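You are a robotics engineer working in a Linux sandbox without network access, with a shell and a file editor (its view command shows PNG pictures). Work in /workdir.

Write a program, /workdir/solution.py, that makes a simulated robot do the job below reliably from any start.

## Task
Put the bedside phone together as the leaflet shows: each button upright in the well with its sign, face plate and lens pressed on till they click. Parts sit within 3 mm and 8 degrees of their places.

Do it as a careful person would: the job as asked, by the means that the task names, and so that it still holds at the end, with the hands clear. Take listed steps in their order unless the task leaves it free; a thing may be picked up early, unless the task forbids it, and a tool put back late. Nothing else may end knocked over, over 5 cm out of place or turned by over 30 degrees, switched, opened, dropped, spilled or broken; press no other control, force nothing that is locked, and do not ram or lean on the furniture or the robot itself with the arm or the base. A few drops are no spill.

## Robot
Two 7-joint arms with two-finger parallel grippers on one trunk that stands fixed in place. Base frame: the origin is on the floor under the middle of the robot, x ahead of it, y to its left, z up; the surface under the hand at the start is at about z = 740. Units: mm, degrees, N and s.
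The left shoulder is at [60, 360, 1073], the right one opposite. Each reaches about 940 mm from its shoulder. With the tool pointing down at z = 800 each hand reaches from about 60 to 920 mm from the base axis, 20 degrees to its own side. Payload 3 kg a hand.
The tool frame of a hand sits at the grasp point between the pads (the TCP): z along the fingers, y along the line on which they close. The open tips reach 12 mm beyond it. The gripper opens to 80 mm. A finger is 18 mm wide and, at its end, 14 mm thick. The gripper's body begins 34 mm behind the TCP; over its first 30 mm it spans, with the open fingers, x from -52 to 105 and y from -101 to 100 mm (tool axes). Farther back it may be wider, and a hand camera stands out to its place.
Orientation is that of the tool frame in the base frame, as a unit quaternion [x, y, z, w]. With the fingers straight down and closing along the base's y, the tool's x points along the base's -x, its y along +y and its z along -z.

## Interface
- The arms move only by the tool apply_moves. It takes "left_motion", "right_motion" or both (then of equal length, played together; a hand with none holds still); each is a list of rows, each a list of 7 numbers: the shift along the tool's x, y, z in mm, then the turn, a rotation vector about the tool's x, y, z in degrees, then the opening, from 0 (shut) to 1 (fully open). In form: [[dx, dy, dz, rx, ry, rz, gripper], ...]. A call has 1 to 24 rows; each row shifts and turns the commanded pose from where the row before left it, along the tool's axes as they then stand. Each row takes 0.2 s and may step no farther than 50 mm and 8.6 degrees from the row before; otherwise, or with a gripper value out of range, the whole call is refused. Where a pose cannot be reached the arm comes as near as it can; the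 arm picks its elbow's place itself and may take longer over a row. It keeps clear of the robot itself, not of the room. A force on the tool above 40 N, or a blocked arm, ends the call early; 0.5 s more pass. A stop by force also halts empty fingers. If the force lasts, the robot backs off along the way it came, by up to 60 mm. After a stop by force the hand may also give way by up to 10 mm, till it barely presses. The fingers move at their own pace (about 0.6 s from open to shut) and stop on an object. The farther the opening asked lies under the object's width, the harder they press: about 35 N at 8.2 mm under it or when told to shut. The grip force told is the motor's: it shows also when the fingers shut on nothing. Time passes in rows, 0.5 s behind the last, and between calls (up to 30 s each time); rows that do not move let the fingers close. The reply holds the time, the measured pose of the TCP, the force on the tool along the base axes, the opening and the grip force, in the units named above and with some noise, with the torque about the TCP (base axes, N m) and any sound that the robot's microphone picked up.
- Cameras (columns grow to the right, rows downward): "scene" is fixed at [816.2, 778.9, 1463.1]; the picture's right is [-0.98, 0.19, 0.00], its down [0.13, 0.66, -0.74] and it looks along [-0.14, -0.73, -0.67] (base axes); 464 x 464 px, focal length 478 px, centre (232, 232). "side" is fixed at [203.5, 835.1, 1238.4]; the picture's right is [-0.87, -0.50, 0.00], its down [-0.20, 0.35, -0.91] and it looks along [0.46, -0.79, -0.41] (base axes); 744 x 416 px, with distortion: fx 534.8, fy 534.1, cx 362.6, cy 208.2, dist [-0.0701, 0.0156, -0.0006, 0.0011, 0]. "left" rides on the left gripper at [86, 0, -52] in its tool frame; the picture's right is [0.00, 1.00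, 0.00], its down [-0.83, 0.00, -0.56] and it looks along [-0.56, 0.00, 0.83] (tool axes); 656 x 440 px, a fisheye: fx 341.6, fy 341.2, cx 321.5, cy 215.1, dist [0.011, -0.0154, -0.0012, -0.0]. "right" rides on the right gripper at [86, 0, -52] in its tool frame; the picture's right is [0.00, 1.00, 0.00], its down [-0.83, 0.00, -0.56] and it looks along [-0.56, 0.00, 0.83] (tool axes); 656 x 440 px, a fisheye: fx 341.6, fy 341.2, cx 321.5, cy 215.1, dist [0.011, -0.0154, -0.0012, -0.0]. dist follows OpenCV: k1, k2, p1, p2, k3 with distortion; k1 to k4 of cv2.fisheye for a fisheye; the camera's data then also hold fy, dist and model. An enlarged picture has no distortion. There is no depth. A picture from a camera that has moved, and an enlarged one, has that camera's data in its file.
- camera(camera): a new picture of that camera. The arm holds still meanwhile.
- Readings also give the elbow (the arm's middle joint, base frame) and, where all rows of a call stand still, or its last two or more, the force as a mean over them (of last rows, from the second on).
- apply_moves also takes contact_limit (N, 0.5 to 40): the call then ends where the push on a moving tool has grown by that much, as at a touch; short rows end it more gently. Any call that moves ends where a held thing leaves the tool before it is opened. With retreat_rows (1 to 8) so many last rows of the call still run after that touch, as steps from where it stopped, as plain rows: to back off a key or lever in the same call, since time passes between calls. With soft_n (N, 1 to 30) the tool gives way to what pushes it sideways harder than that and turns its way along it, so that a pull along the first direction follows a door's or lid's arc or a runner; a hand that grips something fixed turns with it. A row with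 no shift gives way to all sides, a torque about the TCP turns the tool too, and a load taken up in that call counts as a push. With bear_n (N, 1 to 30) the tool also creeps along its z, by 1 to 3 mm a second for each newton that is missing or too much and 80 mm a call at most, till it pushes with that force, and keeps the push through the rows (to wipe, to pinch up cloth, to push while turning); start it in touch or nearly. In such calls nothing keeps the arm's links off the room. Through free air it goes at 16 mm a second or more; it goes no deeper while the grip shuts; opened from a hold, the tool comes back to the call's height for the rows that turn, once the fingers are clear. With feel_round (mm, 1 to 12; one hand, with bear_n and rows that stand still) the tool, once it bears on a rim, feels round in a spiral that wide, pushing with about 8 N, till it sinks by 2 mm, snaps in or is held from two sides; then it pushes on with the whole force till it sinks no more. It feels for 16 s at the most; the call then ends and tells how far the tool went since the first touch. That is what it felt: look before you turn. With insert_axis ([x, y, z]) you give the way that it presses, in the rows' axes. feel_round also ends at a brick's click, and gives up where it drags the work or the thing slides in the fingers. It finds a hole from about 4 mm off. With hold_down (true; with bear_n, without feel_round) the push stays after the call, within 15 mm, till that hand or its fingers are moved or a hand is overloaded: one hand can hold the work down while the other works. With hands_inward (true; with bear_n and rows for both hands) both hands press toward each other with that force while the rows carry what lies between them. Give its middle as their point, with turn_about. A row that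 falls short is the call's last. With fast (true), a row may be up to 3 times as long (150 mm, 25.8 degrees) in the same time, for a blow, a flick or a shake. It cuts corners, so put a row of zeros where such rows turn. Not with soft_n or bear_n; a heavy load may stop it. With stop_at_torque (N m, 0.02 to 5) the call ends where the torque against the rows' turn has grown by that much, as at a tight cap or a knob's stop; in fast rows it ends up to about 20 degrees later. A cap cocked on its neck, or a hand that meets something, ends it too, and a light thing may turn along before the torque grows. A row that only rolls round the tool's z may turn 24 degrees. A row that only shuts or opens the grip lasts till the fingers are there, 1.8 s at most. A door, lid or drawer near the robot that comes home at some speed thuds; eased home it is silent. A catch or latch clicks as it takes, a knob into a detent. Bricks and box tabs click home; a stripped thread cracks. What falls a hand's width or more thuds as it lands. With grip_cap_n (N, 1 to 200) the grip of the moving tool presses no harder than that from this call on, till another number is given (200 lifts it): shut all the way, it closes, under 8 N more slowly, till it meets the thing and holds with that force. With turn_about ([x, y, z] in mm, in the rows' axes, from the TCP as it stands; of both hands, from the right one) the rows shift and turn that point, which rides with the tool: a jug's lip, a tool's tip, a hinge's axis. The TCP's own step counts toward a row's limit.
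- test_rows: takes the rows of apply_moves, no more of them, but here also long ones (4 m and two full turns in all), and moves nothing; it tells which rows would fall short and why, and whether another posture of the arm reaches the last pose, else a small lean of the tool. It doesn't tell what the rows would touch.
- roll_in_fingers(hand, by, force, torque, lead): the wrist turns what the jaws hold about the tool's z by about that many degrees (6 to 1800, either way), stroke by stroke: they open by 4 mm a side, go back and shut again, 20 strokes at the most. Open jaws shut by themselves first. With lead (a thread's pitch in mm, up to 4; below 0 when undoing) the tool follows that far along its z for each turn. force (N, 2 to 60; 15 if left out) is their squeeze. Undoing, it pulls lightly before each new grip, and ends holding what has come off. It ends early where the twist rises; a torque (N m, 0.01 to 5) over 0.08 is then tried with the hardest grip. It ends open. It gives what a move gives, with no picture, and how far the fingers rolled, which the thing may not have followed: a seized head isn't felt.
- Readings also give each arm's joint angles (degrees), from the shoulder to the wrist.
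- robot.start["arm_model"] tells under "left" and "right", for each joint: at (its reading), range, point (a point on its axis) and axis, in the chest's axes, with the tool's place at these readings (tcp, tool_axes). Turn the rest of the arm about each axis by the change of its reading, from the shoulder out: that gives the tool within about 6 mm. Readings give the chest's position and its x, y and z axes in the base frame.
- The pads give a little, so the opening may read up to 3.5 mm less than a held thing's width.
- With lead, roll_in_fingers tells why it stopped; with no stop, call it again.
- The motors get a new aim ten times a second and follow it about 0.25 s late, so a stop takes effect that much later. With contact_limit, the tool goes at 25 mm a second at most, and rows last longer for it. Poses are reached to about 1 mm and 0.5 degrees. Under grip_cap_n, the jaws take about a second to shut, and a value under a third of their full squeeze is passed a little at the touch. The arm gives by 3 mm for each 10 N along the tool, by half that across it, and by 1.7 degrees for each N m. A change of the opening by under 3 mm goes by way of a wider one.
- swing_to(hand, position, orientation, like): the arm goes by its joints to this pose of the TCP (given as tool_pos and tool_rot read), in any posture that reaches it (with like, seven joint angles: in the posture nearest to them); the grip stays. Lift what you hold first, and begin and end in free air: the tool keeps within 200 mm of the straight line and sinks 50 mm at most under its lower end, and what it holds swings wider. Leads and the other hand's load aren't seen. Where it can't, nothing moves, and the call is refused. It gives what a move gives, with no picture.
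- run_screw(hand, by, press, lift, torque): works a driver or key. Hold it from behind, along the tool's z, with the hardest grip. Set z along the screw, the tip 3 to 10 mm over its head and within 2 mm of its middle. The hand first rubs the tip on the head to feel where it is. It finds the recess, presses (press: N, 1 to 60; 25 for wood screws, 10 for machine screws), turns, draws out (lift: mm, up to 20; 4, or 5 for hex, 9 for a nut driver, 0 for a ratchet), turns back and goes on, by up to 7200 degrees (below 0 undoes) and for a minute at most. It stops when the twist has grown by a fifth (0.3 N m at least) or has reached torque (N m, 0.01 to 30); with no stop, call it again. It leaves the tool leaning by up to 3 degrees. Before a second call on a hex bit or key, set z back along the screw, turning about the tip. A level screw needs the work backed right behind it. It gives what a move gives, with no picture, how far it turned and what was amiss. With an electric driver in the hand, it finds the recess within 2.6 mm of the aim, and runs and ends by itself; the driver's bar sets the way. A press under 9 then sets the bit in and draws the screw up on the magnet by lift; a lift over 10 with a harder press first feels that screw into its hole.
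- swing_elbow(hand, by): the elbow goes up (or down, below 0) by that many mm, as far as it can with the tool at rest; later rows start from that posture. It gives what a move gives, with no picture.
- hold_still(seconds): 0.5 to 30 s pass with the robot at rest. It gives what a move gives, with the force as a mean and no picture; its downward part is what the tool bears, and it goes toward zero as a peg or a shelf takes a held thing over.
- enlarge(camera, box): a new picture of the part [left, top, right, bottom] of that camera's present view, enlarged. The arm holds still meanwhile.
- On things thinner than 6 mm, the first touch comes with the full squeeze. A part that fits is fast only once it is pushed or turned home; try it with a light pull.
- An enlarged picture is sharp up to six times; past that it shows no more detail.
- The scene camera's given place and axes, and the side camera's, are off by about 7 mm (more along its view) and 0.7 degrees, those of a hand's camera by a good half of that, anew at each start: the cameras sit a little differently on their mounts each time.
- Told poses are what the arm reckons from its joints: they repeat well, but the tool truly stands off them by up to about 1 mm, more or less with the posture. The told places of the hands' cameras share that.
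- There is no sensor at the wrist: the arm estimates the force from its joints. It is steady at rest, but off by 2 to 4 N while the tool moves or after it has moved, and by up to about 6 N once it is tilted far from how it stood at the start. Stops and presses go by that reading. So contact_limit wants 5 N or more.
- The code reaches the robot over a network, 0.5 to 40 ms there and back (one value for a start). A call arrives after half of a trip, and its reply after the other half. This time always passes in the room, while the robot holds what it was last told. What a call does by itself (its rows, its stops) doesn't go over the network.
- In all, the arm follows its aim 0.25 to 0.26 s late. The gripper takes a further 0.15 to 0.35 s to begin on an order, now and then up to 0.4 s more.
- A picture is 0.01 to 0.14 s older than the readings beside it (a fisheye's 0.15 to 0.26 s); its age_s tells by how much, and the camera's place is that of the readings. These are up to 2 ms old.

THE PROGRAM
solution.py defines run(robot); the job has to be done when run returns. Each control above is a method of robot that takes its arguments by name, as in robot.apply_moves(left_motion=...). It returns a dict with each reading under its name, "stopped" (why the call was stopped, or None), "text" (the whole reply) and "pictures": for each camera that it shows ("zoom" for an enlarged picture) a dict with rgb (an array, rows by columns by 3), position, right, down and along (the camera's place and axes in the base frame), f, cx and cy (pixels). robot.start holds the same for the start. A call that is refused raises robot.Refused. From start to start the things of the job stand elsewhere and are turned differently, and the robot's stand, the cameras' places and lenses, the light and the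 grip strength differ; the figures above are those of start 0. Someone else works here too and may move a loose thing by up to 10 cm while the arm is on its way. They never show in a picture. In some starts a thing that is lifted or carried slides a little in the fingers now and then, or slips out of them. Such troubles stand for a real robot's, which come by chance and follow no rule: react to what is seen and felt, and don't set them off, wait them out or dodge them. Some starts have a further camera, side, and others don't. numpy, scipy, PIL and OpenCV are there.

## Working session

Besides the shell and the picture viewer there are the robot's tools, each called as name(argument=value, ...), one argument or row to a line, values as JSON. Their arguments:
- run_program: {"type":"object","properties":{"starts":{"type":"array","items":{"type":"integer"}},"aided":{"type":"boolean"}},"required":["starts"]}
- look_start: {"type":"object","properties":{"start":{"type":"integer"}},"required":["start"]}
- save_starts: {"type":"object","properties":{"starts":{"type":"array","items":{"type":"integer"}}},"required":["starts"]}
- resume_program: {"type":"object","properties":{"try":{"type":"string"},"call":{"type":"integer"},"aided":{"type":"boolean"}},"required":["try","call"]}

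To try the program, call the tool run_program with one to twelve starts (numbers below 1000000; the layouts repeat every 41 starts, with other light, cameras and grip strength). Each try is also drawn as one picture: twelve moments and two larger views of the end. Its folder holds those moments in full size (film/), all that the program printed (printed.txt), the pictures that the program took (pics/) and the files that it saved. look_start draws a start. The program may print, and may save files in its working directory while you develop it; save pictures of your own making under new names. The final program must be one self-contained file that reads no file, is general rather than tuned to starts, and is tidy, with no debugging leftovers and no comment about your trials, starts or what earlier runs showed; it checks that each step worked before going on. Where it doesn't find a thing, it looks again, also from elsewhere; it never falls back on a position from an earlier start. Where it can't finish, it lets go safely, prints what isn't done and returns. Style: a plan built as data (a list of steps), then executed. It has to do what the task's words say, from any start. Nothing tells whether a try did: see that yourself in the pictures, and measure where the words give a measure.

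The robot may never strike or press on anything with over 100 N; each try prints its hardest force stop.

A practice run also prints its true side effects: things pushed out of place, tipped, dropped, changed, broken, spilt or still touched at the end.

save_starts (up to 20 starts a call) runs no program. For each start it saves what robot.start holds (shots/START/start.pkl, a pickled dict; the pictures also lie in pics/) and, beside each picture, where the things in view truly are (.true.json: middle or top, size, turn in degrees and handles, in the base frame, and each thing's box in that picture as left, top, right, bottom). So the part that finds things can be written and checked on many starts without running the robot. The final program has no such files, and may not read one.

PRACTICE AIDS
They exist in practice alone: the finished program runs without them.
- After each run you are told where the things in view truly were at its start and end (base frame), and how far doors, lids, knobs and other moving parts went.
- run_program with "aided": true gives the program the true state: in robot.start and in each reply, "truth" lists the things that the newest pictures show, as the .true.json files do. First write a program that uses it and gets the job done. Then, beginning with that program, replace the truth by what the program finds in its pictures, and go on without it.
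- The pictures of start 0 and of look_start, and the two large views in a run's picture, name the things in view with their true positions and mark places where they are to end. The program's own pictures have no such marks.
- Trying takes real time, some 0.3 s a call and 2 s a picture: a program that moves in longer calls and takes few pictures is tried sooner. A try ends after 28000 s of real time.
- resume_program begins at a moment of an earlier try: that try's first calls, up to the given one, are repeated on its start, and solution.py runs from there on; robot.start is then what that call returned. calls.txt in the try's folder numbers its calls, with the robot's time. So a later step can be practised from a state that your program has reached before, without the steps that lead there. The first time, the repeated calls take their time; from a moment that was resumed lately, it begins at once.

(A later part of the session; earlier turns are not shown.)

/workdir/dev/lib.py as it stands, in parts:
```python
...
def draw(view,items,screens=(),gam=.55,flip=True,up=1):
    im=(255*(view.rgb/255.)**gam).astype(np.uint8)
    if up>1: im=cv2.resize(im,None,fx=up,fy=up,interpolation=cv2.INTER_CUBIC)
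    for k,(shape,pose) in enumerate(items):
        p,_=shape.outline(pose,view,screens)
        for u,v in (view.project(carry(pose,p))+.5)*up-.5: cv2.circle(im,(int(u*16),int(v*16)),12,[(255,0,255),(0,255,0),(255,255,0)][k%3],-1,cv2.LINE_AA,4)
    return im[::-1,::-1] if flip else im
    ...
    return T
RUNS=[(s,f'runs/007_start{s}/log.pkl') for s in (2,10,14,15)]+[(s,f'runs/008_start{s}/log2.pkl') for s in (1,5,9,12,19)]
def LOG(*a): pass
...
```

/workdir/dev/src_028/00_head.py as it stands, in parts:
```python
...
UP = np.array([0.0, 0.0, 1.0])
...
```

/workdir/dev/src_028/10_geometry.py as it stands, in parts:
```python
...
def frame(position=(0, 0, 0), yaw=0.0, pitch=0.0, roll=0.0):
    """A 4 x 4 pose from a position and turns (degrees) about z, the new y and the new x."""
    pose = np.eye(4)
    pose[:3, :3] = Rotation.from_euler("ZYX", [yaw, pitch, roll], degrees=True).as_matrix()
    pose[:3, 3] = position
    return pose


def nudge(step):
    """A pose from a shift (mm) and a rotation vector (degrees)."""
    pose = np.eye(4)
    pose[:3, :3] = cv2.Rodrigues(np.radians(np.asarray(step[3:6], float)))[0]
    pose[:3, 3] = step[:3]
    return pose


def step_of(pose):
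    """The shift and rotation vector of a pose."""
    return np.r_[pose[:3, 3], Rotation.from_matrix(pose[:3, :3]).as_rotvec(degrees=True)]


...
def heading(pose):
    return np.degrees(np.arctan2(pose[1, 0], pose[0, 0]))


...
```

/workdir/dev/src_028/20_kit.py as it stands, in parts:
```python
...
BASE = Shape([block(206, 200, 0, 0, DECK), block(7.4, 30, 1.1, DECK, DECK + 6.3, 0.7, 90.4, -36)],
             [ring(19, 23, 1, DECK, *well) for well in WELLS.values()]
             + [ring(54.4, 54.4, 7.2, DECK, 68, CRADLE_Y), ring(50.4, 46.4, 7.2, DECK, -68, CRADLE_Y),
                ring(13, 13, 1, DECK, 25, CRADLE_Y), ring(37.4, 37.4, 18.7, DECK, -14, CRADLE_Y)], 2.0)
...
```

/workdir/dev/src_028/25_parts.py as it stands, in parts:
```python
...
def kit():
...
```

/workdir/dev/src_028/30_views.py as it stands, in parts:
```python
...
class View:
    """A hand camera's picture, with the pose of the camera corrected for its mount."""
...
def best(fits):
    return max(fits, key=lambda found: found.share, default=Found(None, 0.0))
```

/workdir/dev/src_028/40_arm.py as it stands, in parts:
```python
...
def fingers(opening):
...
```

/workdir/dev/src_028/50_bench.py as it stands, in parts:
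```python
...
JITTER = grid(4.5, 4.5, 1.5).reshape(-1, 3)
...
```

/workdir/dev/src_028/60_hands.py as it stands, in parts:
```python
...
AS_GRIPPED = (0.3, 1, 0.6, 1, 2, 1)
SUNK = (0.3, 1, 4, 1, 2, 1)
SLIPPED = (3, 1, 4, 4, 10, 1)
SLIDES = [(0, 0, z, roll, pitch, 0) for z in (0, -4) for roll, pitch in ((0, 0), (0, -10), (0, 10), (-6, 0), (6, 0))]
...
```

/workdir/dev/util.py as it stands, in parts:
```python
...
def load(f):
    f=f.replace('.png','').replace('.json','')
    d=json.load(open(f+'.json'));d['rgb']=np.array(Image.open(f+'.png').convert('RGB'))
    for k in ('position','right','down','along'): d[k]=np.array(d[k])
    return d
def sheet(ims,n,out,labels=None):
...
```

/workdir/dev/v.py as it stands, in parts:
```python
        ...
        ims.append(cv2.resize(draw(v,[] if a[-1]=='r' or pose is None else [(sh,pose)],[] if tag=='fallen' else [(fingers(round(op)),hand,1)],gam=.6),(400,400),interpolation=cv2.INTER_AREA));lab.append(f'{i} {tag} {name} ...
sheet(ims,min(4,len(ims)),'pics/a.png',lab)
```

```bash
cd /workdir; cat dev/an.py; python dev/an.py 'runs/028_*' | cut -c1-420
```

```text
import sys,re,glob
# prints only the moves of each run in which something was unusual
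for run in sorted(r for a in sys.argv[1:] for r in glob.glob(a)):
    L=open(run+'/log.txt').read().split('\n');out=[];w=0
    for l in L:
        odd='!!' in l or 'untwist' in l or re.search(r"<<\d+ (?!\{'heard': 'snap'\})",l) or l.count(' held#')>1 or 'wNone' in l or 'pulled' in l
        for tag,sh,v in re.findall(r'(pick|held|base|seat)#\d+ ([.\d]+)\[([^]]*)\]',l):
            v=[abs(float(x)) for x in v.split()]
            odd=odd or float(sh)<.48 or tag=='seat' and (max(v[:3])>2.2 or max(v[3:])>3) or tag=='held' and (max(v[:3])>3 or max(v[3:])>3)
        w+='wiggle' in l
        if odd:
            l=re.sub(r'-?0\.0\b','0',l);l=re.sub(r'([ [-])0\.',r'\1.',l);l=re.sub(r' grip [.\d]+','',l) if 'fingers' not in l else l
            l=re.sub(r'\[([^]]*)\]',lambda m:'' if len(m[1].split())==6 and all(re.fullmatch(r'-?[.\d]+',x) and abs(float(x))<1.6 for x in m[1].split()) else m[0],l)
            out.append('  '+l.replace('; the commanded pose is now the measured one','')[:520])
    print(run,f'{len(L)-3} moves, {w} wiggles');print('\n'.join(out)) if out else 0
runs/028_start20 23 moves, 1 wiggles
  7 @265 l [0 10] w19 pick#36 .88 held#37 .49[5.2 .7 -3.5 1.1 -4.5 -.1] base#38 .81 down 0 [.7 -.3 5.1] seat#39 .50[2.3 1.3 .2 .3 .1 -.4] seat#40 .48[1.0 1.7 -.2 .1 .1 -.1] n:lens.79 fallen#41 .59[-48 -8 34] lean 55
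  7 @290 l [135 -17] wNone STAGE[-150 -180] pick#42 .91 down 0 [-.1 -.4 2.3] n:7.67
  9 @321 l [-90 20] w15 pick#47 .26[10.3 -5.3 -1.4 0 0 -6.2] !! it isn't where it was rebase .63 n:9.73
  * @358 l [-90 10] w15 untwist False pick#56 .90 held#57 .83[0 -1.6 -1.7 -.7 .5 0] base#58 .65 down 4.25 [0 -.1 4.2] seat#59 .84
  handset @493 l [-150 53] wNone STAGE[-165 -195] pick#101 .71 down 0 [.9 -.9 1.9] <<504 {'left hand out of reach, approached as far as the arm can': 'row 6 (row 6: the arm would meet the other arm; short by 11.0 mm and 0 degrees)'}>> <<505 {'left hand out of reach, approached as far as the arm can': 'row 2 (row 2: the arm would meet the other arm; short by 13.0 mm and 0 degrees)'}>> !! the left hand didn't get where
runs/028_start21 20 moves, 3 wiggles
  lens @327 r [180 20] w37.8 pick#79 .92 held#80 .85[0 -.2 .6 -.1 -1.6 0] base#81 .42 <<338 {'heard': 'snap'}>> down 0 [0 .1 .8] seat#82 .88
runs/028_start22 20 moves, 1 wiggles
  0 @243 l [-90 10] w15 pick#56 .91[-2.0 -.1 -1.0 0 0 -.1] held#57 .82[.1 1.8 1.8 -.1 .7 0] base#58 .47 down 7.25 [-.8 .4 7.3] seat#59 .83 seat#60 .83 seat#61 .86 seat#62 .82 seat#63 .88 seat#64 .85 seat#65 .86 seat#66 .89 seat#67 .86 seat#68 .85 seat#69 .83 seat#70 .86 seat#71 .87 seat#72 .84 seat#73 .87 seat#74 .87
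  lens @304 l [180 10] w37.8 pick#79 .85[1.7 0 -1.0 0 0 0] held#80 .77 base#81 .44 <<313 {'heard': 'snap'}>> down 0 [-.3 -.4 .5] seat#82 .89
  handset @345 l [180 0] w38 pick#93 .72 <<351 {'heard': 'thud, thud'}>> <<351 stopped in row 12 (left hand): the held thing left the tool>> !! stopped in row 12 (left hand): the held thing left the tool rebase .55 fallen#94 .14[67 298 59] lean 19 fallen#95 .15[69 295 52] lean 19 fallen#96 .14[54 266 55] lean 23 !! it wasn't found
runs/028_start23 22 moves, 1 wiggles
  7 @182 r [90 0] w15 pick#36 .31[-1.5 -5.5 0 0 0 -1.8] !! it isn't where it was rebase .59 n:None.71 fallen#37 .82[-233 -29 11] lean 0
runs/028_start24 24 moves, 5 wiggles
  green @105 r [0 -20] w19 pick#11 .87 <<113 stopped in row 10 (right hand): the held thing left the tool>> !! stopped in row 10 (right hand): the held thing left the tool rebase .69 fallen#12 .62[-44 -391 9] lean 97
  green @125 r [-90 56] wNone STAGE[-195 -345] pick#13 .83 down 0 [-.2 -.3 -.2] n:green.64
  handset @403 l [0 0] w38 pick#99 .66 <<409 stopped in row 10 (left hand): the held thing left the tool>> !! stopped in row 10 (left hand): the held thing left the tool rebase .58 large .43 .59 .55 .41
runs/028_start25 21 moves, 1 wiggles
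  blue @71 l [180 20] w19 pick#4 .35[-8.1 -2.7 0 0 0 .6] !! it isn't where it was rebase .75 n:blue.64
  lens @304 l [180 10] w37.8 pick#80 .77[-2.2 0 0 0 0 -.1] held#81 .82[-.4 0 1.9 0 -1.5 0] base#82 .42 <<313 {'heard': 'snap'}>> down 0 [.3 -.8 1.5] seat#83 .82
runs/028_start46 24 moves, 1 wiggles
  red @61 r [180 30] w19 pick#0 .29[.6 7.0 0 0 0 -2.3] !! it isn't where it was rebase .80 n:red.70
  face plate @315 r [90 -25] w16 pick#82 .78[-2.6 -.5 .9 0 0 .3] grip 15.40 held#83 .32[-.7 -.6 -4.8 -1.6 -.1 -.1] !! it has slipped in the fingers rebase .56 large .80 .41 .77 .40
  lens @353 r [180 30] w37.8 pick#88 .83 held#89 .81 base#90 .47 <<362 {'heard': 'snap'}>> down 0 [-.9 1.0 .6] seat#91 .84[.9 1.8 .2 0 .5 .3]
runs/028_start49 25 moves, 0 wiggles
  red @68 r [180 -20] w15 STAGE[-150 -225] pick#0 .32[8.5 1.0 0 0 0 1.9] !! it isn't where it was rebase .81 n:red.65
  face plate @326 l [-7 -20] wNone STAGE[59 218] pick#82 .78[.3 -2.5 0 0 0 .1] pulled [-49.3 6.7 0] large .40 .79 .73 .37
  lens @366 l [180 30] w37.8 pick#90 .84 held#91 .91 base#92 .46 down 0 [-.1 -.1 1.0] <<377 {'heard': 'snap'}>> seat#93 .89
```

View /workdir/runs/028_start22/film.png

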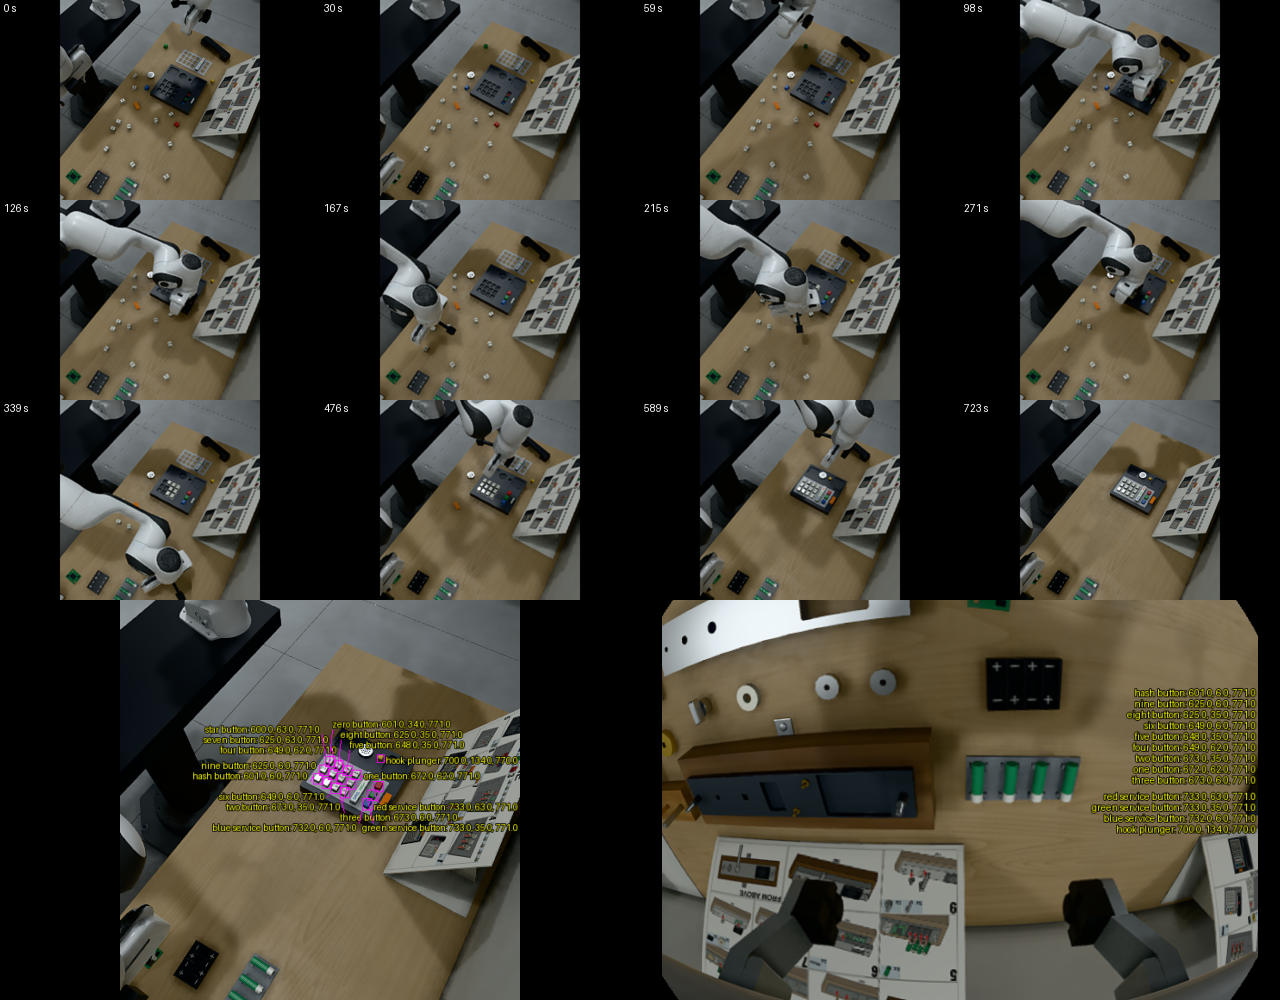

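View /workdir/runs/028_start20/film.png

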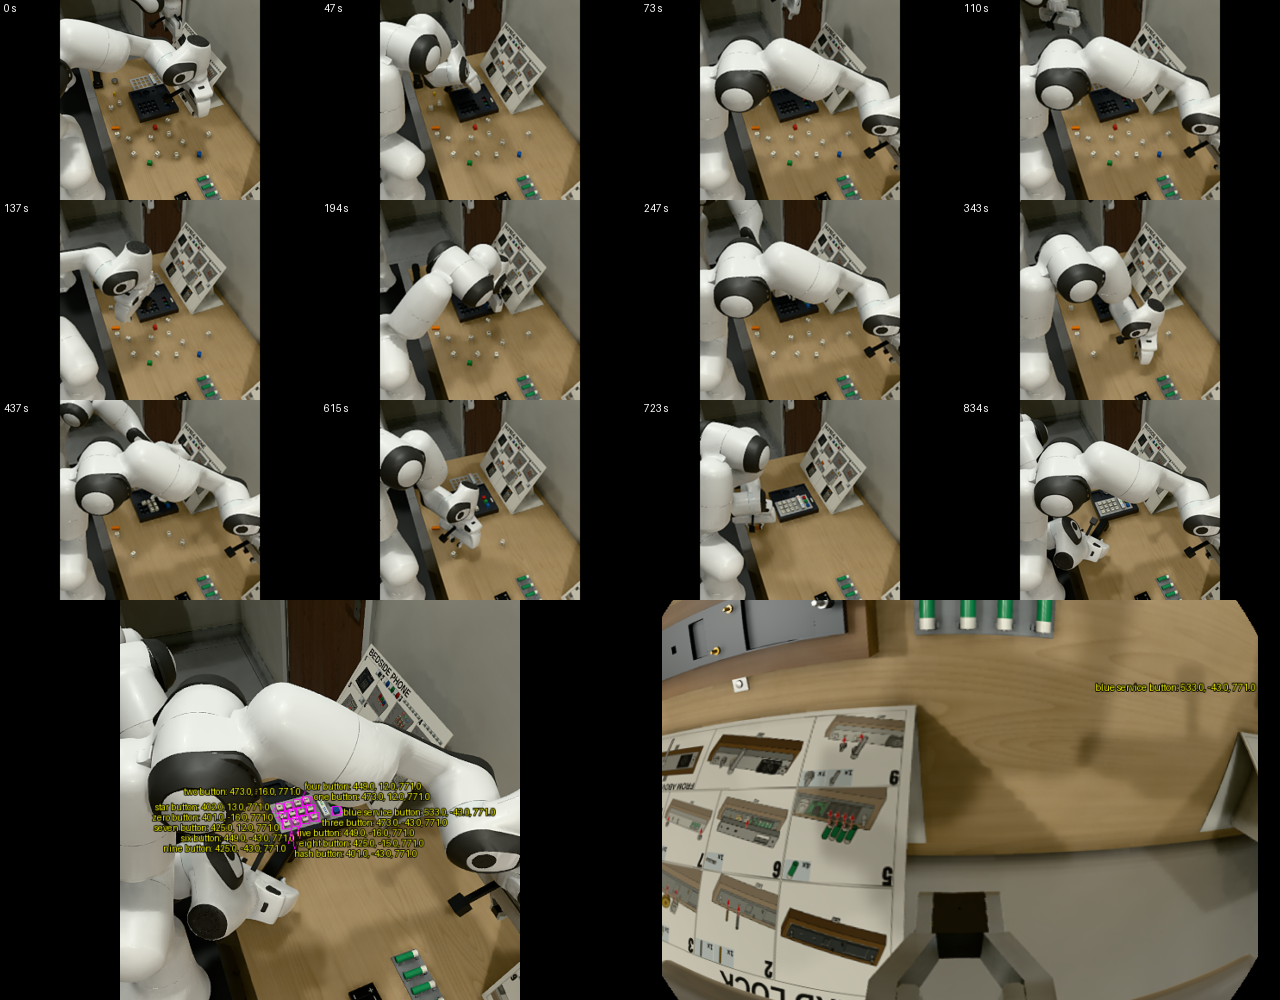

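```bash
cd /workdir && cat > dev/cl.py <<'E'
import pickle,sys,numpy as np
from scipy.spatial.transform import Rotation
J=pickle.load(open(sys.argv[1]+'/calls.pkl','rb'));a,b=map(int,sys.argv[3:5])
for n,k,o in J:
    if a<=n<=b and k not in('enlarge','camera'):
        for h in sys.argv[2].split(','):
            R=Rotation.from_quat(o[h+'_tool_rot']).as_matrix()@np.diag([-1,1,-1])
            print(n,k[:5],h[0],o['clock'],np.round(o[h+'_tool_pos']).astype(int),Rotation.from_matrix(R).as_euler('ZYX',degrees=True).round().astype(int),o[h+'_opening'],np.round(o[h+'_wrist_force']).astype(int),'J',np.round(o[h+'_joint angles']).astype(int),'E',np.round(o[h+'_elbow']).astype(int))
E
python dev/cl.py runs/028_start22 left 345 354; python dev/cl.py runs/028_start24 left 403 411;python dev/cl.py runs/028_start24 right 109 114; echo; python dev/cl.py runs/028_start20 left 350 368;python dev/cl.py runs/028_start20 left 490 510; python dev/cl.py runs/028_start20 right 504 504; head -1 runs/028_start20/log.txt; tail -3 runs/028_start20/log.txt | cut -c1-700
```

```text
346 apply l 593.1 [720 395 829] [-19   0   0] 49.6 [ 2  0 -1] J [ 10  39 -14 101  14  42 -31] E [ 320  335 1269]
348 apply l 594.6 [720 394 803] [-19   0   0] 49.6 [ 0 -1  1] J [  9  42 -13 101  14  39 -31] E [ 330  335 1256]
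349 apply l 597.0 [719 394 774] [-19   0   0] 49.6 [2 0 1] J [  9  45 -13  99  14  37 -31] E [ 340  334 1239]
350 apply l 598.5 [719 394 774] [-19   0   0] 37.6 [1 1 0] J [  9  45 -13  99  14  37 -31] E [ 340  334 1239]
351 apply l 601.3 [712 342 843] [-51   0   0] 0.0 [ 2 -2  0] J [ 10  35  -9 104   8  41 -54] E [ 308  331 1283]
352 apply l 603.0 [712 343 843] [-51   0   0] 45.6 [2 0 0] J [ 10  35  -9 104   8  41 -54] E [ 308  331 1283]
353 apply l 605.4 [712 343 908] [-51   0   0] 45.6 [ 1 -2  0] J [ 10  29  -9 104   6  48 -53] E [ 283  335 1310]
354 apply l 607.7 [654  68 994] [0 5 0] 79.6 [ 2 -1  1] J [ 34  26 -10  93   7  66  22] E [ 245  253 1320]
404 apply l 706.3 [723 368 829] [-10   0   0] 49.8 [ 0 -2 -1] J [ 28  44 -33  99  31  46 -29] E [ 319  272 1251]
406 apply l 707.9 [724 366 802] [-10   0   0] 49.8 [0 0 0] J [ 27  47 -31  98  32  44 -30] E [ 328  271 1237]
407 apply l 710.3 [724 367 774] [-10   0   0] 49.8 [ 0 -1  1] J [ 26  50 -30  97  35  42 -31] E [ 337  268 1220]
408 apply l 711.8 [724 367 774] [-10   0   0] 37.7 [-1  0  0] J [ 27  50 -30  97  35  42 -31] E [ 337  268 1220]
409 apply l 714.2 [725 316 842] [-8  0  0] 0.0 [ 0 -2 -1] J [ 33  43 -34  99  31  48 -22] E [ 308  252 1255]
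410 apply l 715.7 [725 318 842] [-8  0  0] 46.1 [ 0 -2 -1] J [ 33  43 -34  99  31  48 -22] E [ 308  252 1255]
411 apply l 718.0 [724 318 907] [-8  0  0] 46.1 [ 0  0 -1] J [ 35  37 -36  99  26  53 -20] E [ 287  261 1286]
110 apply r 177.1 [ 600 -339  798] [175 -20   0] 31.1 [1 0 0] J [ -18   35   20  112  -11   55 -166] E [ 303 -409 1286]
111 apply r 179.4 [ 591 -338  772] [175 -20   0] 31.1 [ 0 -2  0] J [ -18   37   20  113  -12   52 -165] E [ 310 -411 1277]
112 apply r 180.9 [ 591 -338  772] [175 -20   0] 17.6 [ 1 -2  1] J [ -17   37   19  113  -13   52 -165] E [ 310 -410 1277]
113 apply r 183.4 [ 622 -277  829] [147 -20   0] 0.0 [0 0 0] J [ -14   33   20  110    1   54 -143] E [ 298 -389 1295]
114 apply r 184.9 [ 622 -278  829] [147 -20   0] 27.0 [1 0 1] J [ -14   33   20  110    1   54 -143] E [ 298 -389 1295]

350 apply l 558.7 [ 478 -193  768] [164   0   0] 17.8 [ 0 -1  3] J [  60   50   -8   90   10   41 -148] E [ 217  110 1213]
351 apply l 564.0 [437 -58 825] [-47   0   0] 17.8 [ 1 -1  0] J [ 88  33 -39 122  36  36 -23] E [ 120  135 1302]
352 apply l 566.5 [425 -15 814] [1 0 0] 17.8 [2 0 0] J [ 96  34 -47 129  46  35  15] E [  96  130 1302]
354 apply l 568.6 [426 -17 802] [0 0 0] 17.8 [2 0 0] J [ 94  36 -45 128  48  34  13] E [ 102  125 1296]
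355 apply l 570.7 [426 -16 794] [0 1 0] 17.8 [1 0 0] J [ 93  36 -44 128  48  35  13] E [ 105  122 1292]
356 apply l 572.2 [426 -16 794] [0 1 0] 26.8 [ 1 -1  0] J [ 93  36 -44 128  48  35  13] E [ 104  121 1292]
357 apply l 574.6 [427 -16 860] [0 1 0] 26.8 [ 1 -2  0] J [101  29 -54 130  38  40  19] E [  89  157 1327]
359 apply l 577.6 [ 259 -115  824] [-4 10  0] 26.8 [ 2 -1  0] J [110  30 -43 128  45  43  29] E [  42  144 1317]
360 apply l 582.3 [ 540  400 1020] [0 0 0] 26.8 [ 1 -2  1] J [ 79 -40 -76 132 -43  66  27] E [ 102  559 1328]
361 swing l 585.5 [ 540  400 1020] [0 0 0] 26.8 [ 1 -1  1] J [ -6  -8   2 136   0  52  -5] E [  99  362 1397]
362 apply l 589.4 [ 259 -115  824] [-4 10  0] 26.8 [1 0 0] J [ 34  25  30 131  -6  33  64] E [ 200  215 1330]
364 apply l 590.9 [ 256 -113  797] [-4 10  0] 26.8 [ 2 -1  0] J [ 36  28  28 130  -9  30  66] E [ 210  203 1317]
365 apply l 593.2 [ 250 -113  770] [-4 10  0] 26.8 [ 2 -2  0] J [ 38  32  26 130 -11  27  67] E [ 219  189 1302]
366 apply l 594.9 [ 250 -114  770] [-4 10  0] 13.9 [ 2 -2  0] J [ 38  32  26 130 -11  27  67] E [ 218  189 1302]
367 apply l 599.4 [402  13 817] [-90  10   0] 13.7 [2 0 1] J [ 12  24  32 133 -33  38 -18] E [ 238  276 1334]
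490 apply l 800.9 [485  84 945] [ 0 15  0] 79.6 [ 2 -2  0] J [  2  11  29 124   3  59  30] E [ 188  315 1370]
492 apply l 802.2 [524  84 943] [ 0 15  0] 79.6 [ 2 -1  0] J [  2  16  28 117   0  62  30] E [ 218  315 1355]
494 apply l 808.0 [247 273 807] [-111   52  -18] 61.6 [ 2  2 -2] J [  6  14  39 160 -45  67 -13] E [ 194  293 1363]
496 apply l 809.5 [247 293 792] [-112   52  -19] 61.6 [ 2  0 -2] J [  6  17  36 162 -51  65 -10] E [ 212  296 1355]
497 apply l 811.9 [246 316 776] [-112   53  -19] 61.6 [2 0 0] J [  5  20  31 163 -58  63  -7] E [ 231  301 1345]
498 apply l 813.4 [245 316 776] [-112   53  -19] 38.9 [ 2  0 -2] J [  5  20  31 163 -57  63  -7] E [ 231  301 1345]
499 apply l 818.8 [ 302 -129  843] [-145   53  -18] 38.9 [ 1  0 -2] J [ 45  50  39  95 -58 102 -31] E [ 223  123 1228]
500 apply l 821.9 [ 308 -179  801] [-150   53  -19] 38.7 [-1 -2  1] J [ 79  53  -2  83 -38  87 -46] E [ 121   65 1199]
501 apply l 823.9 [ 308 -180  780] [-150   52  -18] 38.7 [ 0 -1  4] J [ 78  55  -1  83 -38  85 -45] E [ 123   61 1189]
502 apply l 825.6 [ 308 -180  778] [-150   52  -18] 38.7 [ 1 -3  5] J [ 78  55  -1  83 -38  85 -45] E [ 123   60 1187]
503 apply l 827.6 [ 308 -180  778] [-150   52  -18] 61.7 [0 0 0] J [ 78  55  -1  83 -38  85 -45] E [ 123   61 1188]
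504 apply l 829.3 [ 293 -198  802] [-150   53  -18] 61.7 [1 2 0] J [ 80  55  -1  78 -37  90 -46] E [ 115   59 1186]
505 apply l 830.2 [ 293 -198  827] [-150   53  -18] 61.7 [ 0  1 -1] J [ 80  52   0  80 -37  91 -47] E [ 114   65 1201]
506 apply l 831.5 [ 293 -198  827] [-150   53  -19] 79.7 [ 0  2 -1] J [ 80  53  -1  79 -37  92 -47] E [ 113   64 1199]
507 apply l 832.2 [ 293 -198  827] [-150   53  -19] 79.7 [ 0  2 -1] J [ 80  53  -1  79 -37  92 -47] E [ 113   64 1199]
508 apply l 833.0 [ 293 -198  827] [-150   53  -19] 79.7 [ 1  2 -1] J [ 80  53  -1  79 -37  92 -47] E [ 113   64 1199]
509 apply l 833.7 [ 293 -198  827] [-150   53  -19] 79.7 [ 0  1 -1] J [ 80  53  -1  79 -37  92 -47] E [ 113   64 1199]
504 apply r 829.3 [ 620 -541 1001] [0 0 0] 0.0 [-1  2  1] J [-12  11  -6 115   2  54 -19] E [ 197 -398 1367]
 cal 4 0.53 [475.9 21.0 739.3] cal 4 0.47 [474.3 20.5 740.7] leaflet 0.62 [156.2 73.3 1.7] large 0.77 0.45 0.54 0.36 n:plunger.65 n:*.68 n:2.66 n:9.69 n:1.70 n:4.68 n:7.67 n:red.70 large 0.59 0.72 0.69 0.56 n:sounder.63 n:green.63 n:#.67 n:6.63 n:3.67 n:blue.67 n:8.67 n:0.64 n:5.70 n:lens.56 n:None.53 n:None.52 n:None.55 pull 0
plunger @477 l [-0 20] w12 pick#95 0.88[0.2 -0.8 -1.4 0.0 0.0 0.2] grip 11.20 held#96 0.90[0.9 -0.1 1.2 0.5 -2.0 -0.2] base#97 0.80[-0.3 -1.1 0.2 0.0 -0.0 -0.2] down 0 [-0.2 -0.2 1.0] seat#98 0.90[-0.8 -0.8 0.5 0.2 0.3 0.0] seat#99 0.87[0.4 0.5 0.5 0.1 -0.0 -0.2] seat#100 0.88[0.3 -0.3 0.3 -0.2 0.1 -0.3]
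handset @493 l [-150 53] wNone STAGE[-165 -195] pick#101 0.71[1.3 0.4 0.0 0.0 0.0 -0.2] grip 38.90 down 0 [0.9 -0.9 1.9] <<504 {'left hand out of reach, approached as far as the arm can': 'row 6 (row 6: the arm would meet the other arm; short by 11.0 mm and 0.0 degrees)'}>> <<505 {'left hand out of reach, approached as far as the arm can': 'row 2 (row 2: the arm would meet the other arm; short by 13.0 mm and 0.0 degrees)'}>> !! the left hand didn't get where it was sent <<506 {'left hand out of reach, approached as far as the arm can': 'row 1 (row 1: the arm would meet the other arm; short by 13.0 mm and 0.0 degrees)'}>> !! the left hand didn't get where it was sent <<507 {'left hand out of 
end @509
```

```bash
cd /workdir && cat > dev/vv.py <<'E'
from lib import *
# usage: vv.py run:idx[r] ...
parts=kit();ims=[];lab=[]
for a in sys.argv[1:]:
    run,a=a.split(':');P=pickle.load(open('runs/'+run.replace('_','_start')+'/log.pkl','rb'))[0]
    i=int(a.rstrip('r'));tag,name,pic,m,pose,hand,op,exp=P[i]
    j=i
    while P[j][2] is None: j-=1
    for pic in (P[j][2] if tag=='fallen' else [P[j][2]]):
        v=View(pic,m);sh=BASE if tag=='base' else parts[name].shape
        ims.append(cv2.resize(draw(v,[] if a[-1]=='r' or pose is None else [(sh,pose)],[] if tag=='fallen' else [(fingers(round(op)),hand,1)],gam=.6),(520,480),interpolation=cv2.INTER_AREA));lab.append(f'{run} {i} {tag} {name}')
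sheet(ims,min(3,len(ims)),'pics/a.png',lab)
E
python dev/vv.py 028_20:37 028_20:37r 026_46:1 028_46:83 028_22:81 028_22:58
```

```text
(no output)
```

View /workdir/pics/a.png

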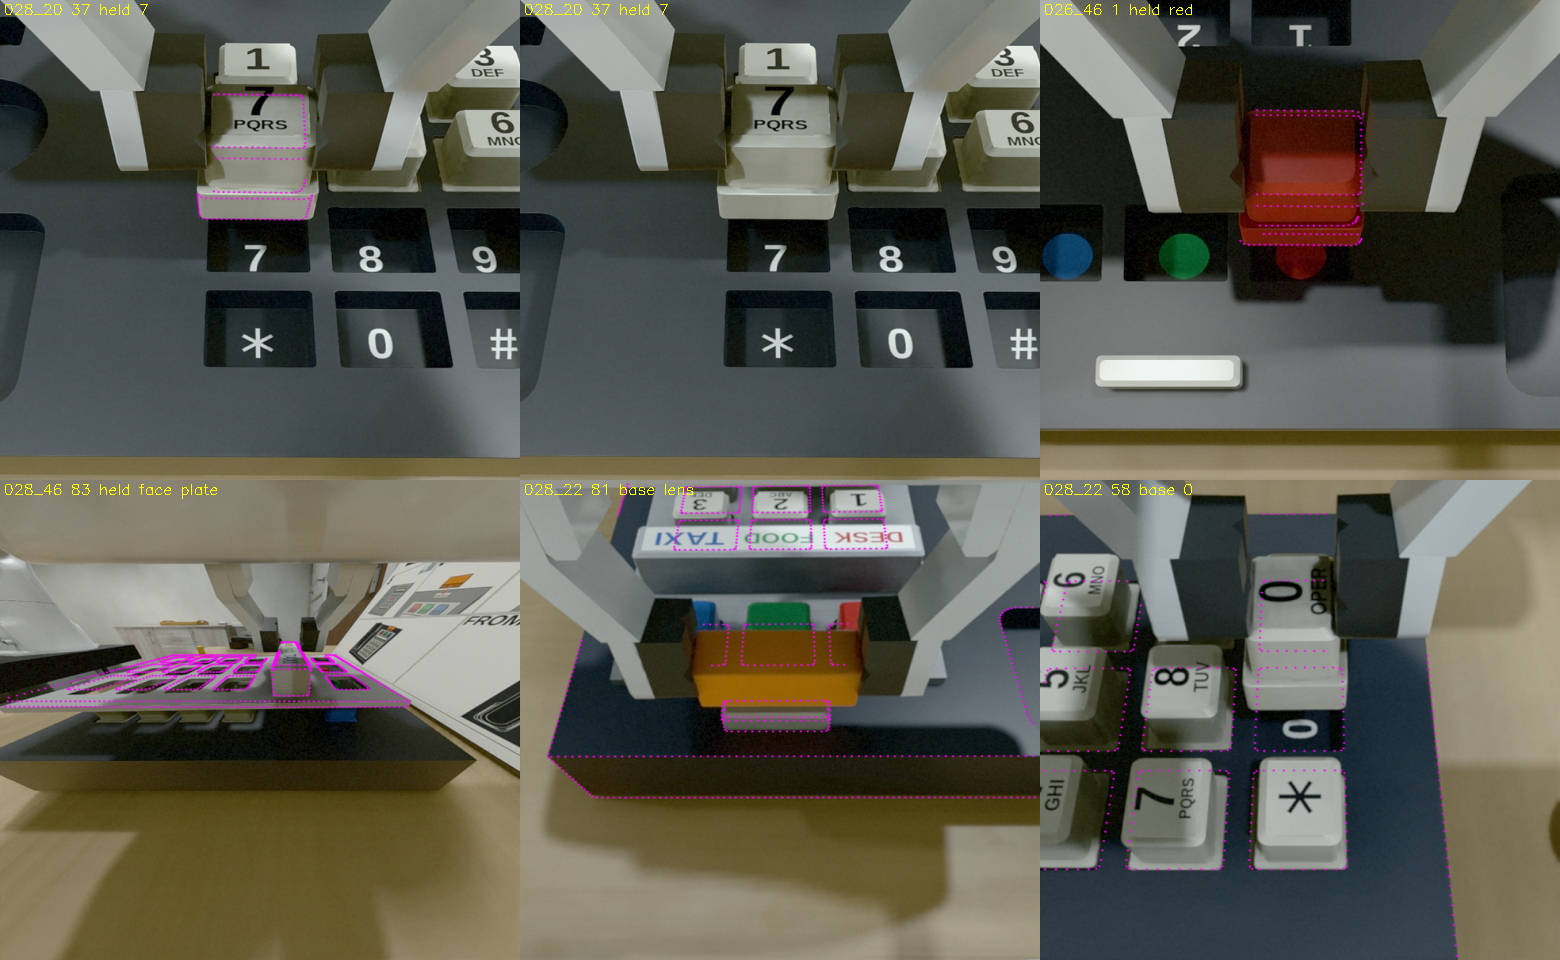

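```bash
cd /workdir && cat dev/k1.py | head -30; cat > dev/k3.py <<'E'
from lib import *
from multiprocessing import Pool
def job(run):
    P=pickle.load(open(run+'/log.pkl','rb'))[0];parts=kit();out=[]
    for i,(tag,name,pic,m,pose,hand,op,exp) in enumerate(P):
        if tag!='held' or pic is None: continue
        part=parts[name];view=View(pic,m)
        pivot=frame(part.kind.handle-UP*part.kind.depth/2,heading(inv(exp)@hand))
        settle=functools.partial(fit,view,part.shape,screens=[(fingers(round(op)),hand,1.0)],expected=exp,pivot=pivot)
        fam=lambda slides,free,reach:best(settle(exp@pivot@nudge(s)@inv(pivot),free,reach) for s in slides)
        a=fam([(0,y,z,0,0,0) for y,z,_ in JITTER],AS_GRIPPED,1.5)
        s=fam([(0,y,z,0,0,0) for y in(-1,1) for z in(-3,-5,-7)],SUNK,1.5)
        l=fam(SLIDES,SLIPPED,2.5)
        st=lambda p:step_of(inv(exp@pivot)@p@pivot)
        out.append((run[5:].replace('start',''),i,name,[(f.share,st(f.pose)) for f in(a,s,l)],st(pose)))
    return out
with Pool(2) as p: R=sum(p.map(job,sorted(glob.glob('runs/02[4-8]_*')),1),[])
pickle.dump(R,open('dev/held.pkl','wb'));print(len(R))
E
time OMP_NUM_THREADS=1 timeout 570 python dev/k3.py
```

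```text
from lib import *
import multiprocessing as mp
cv2.setNumThreads(1)
def one(run):
    b,P=bench_of(run);out=[]
    for p in b.parts.values(): p.pose=None;p.seated=False
    for i,e in enumerate(P):
        if e[0]!='seat' or e[2] is None or (i+1<len(P) and P[i+1][2] is None): continue
        tag,name,pic,m,pose,hand,op,exp=e;p=b.parts[name]
        if exp[2,3]<750 or p.kind.large: continue
        v=View(pic,m);base=exp@inv(frame(p.seat,180*round(heading(exp)/180) if p.period>=180 else round(heading(exp)/p.period)*p.period))
        sc=[(fingers(round(op)),hand,1)]+[(s,q,-0.3 if s is BASE else 1) for s,q in b.bodies(base,p)]
        f=fit(v,p.shape,exp,IN_SEAT,2.5,sc)
        if f.share<.7:
            g=best(fit(v,p.shape,shifted(exp,*d),IN_SEAT,2,sc) for d in grid(4.5,4.5,1.5).reshape(-1,3))
            out.append(f'{run[5:]}#{i} {name} {f.share:.2f}>{g.share:.2f}')
        p.seated=True
    return out
with mp.Pool() as p:
    print('; '.join(sum(p.map(one,sorted(glob.glob('runs/02[245]_*'))),[])).replace('start',''))
451
real	1m8.780s
user	2m5.321s
sys	0m1.702s
```

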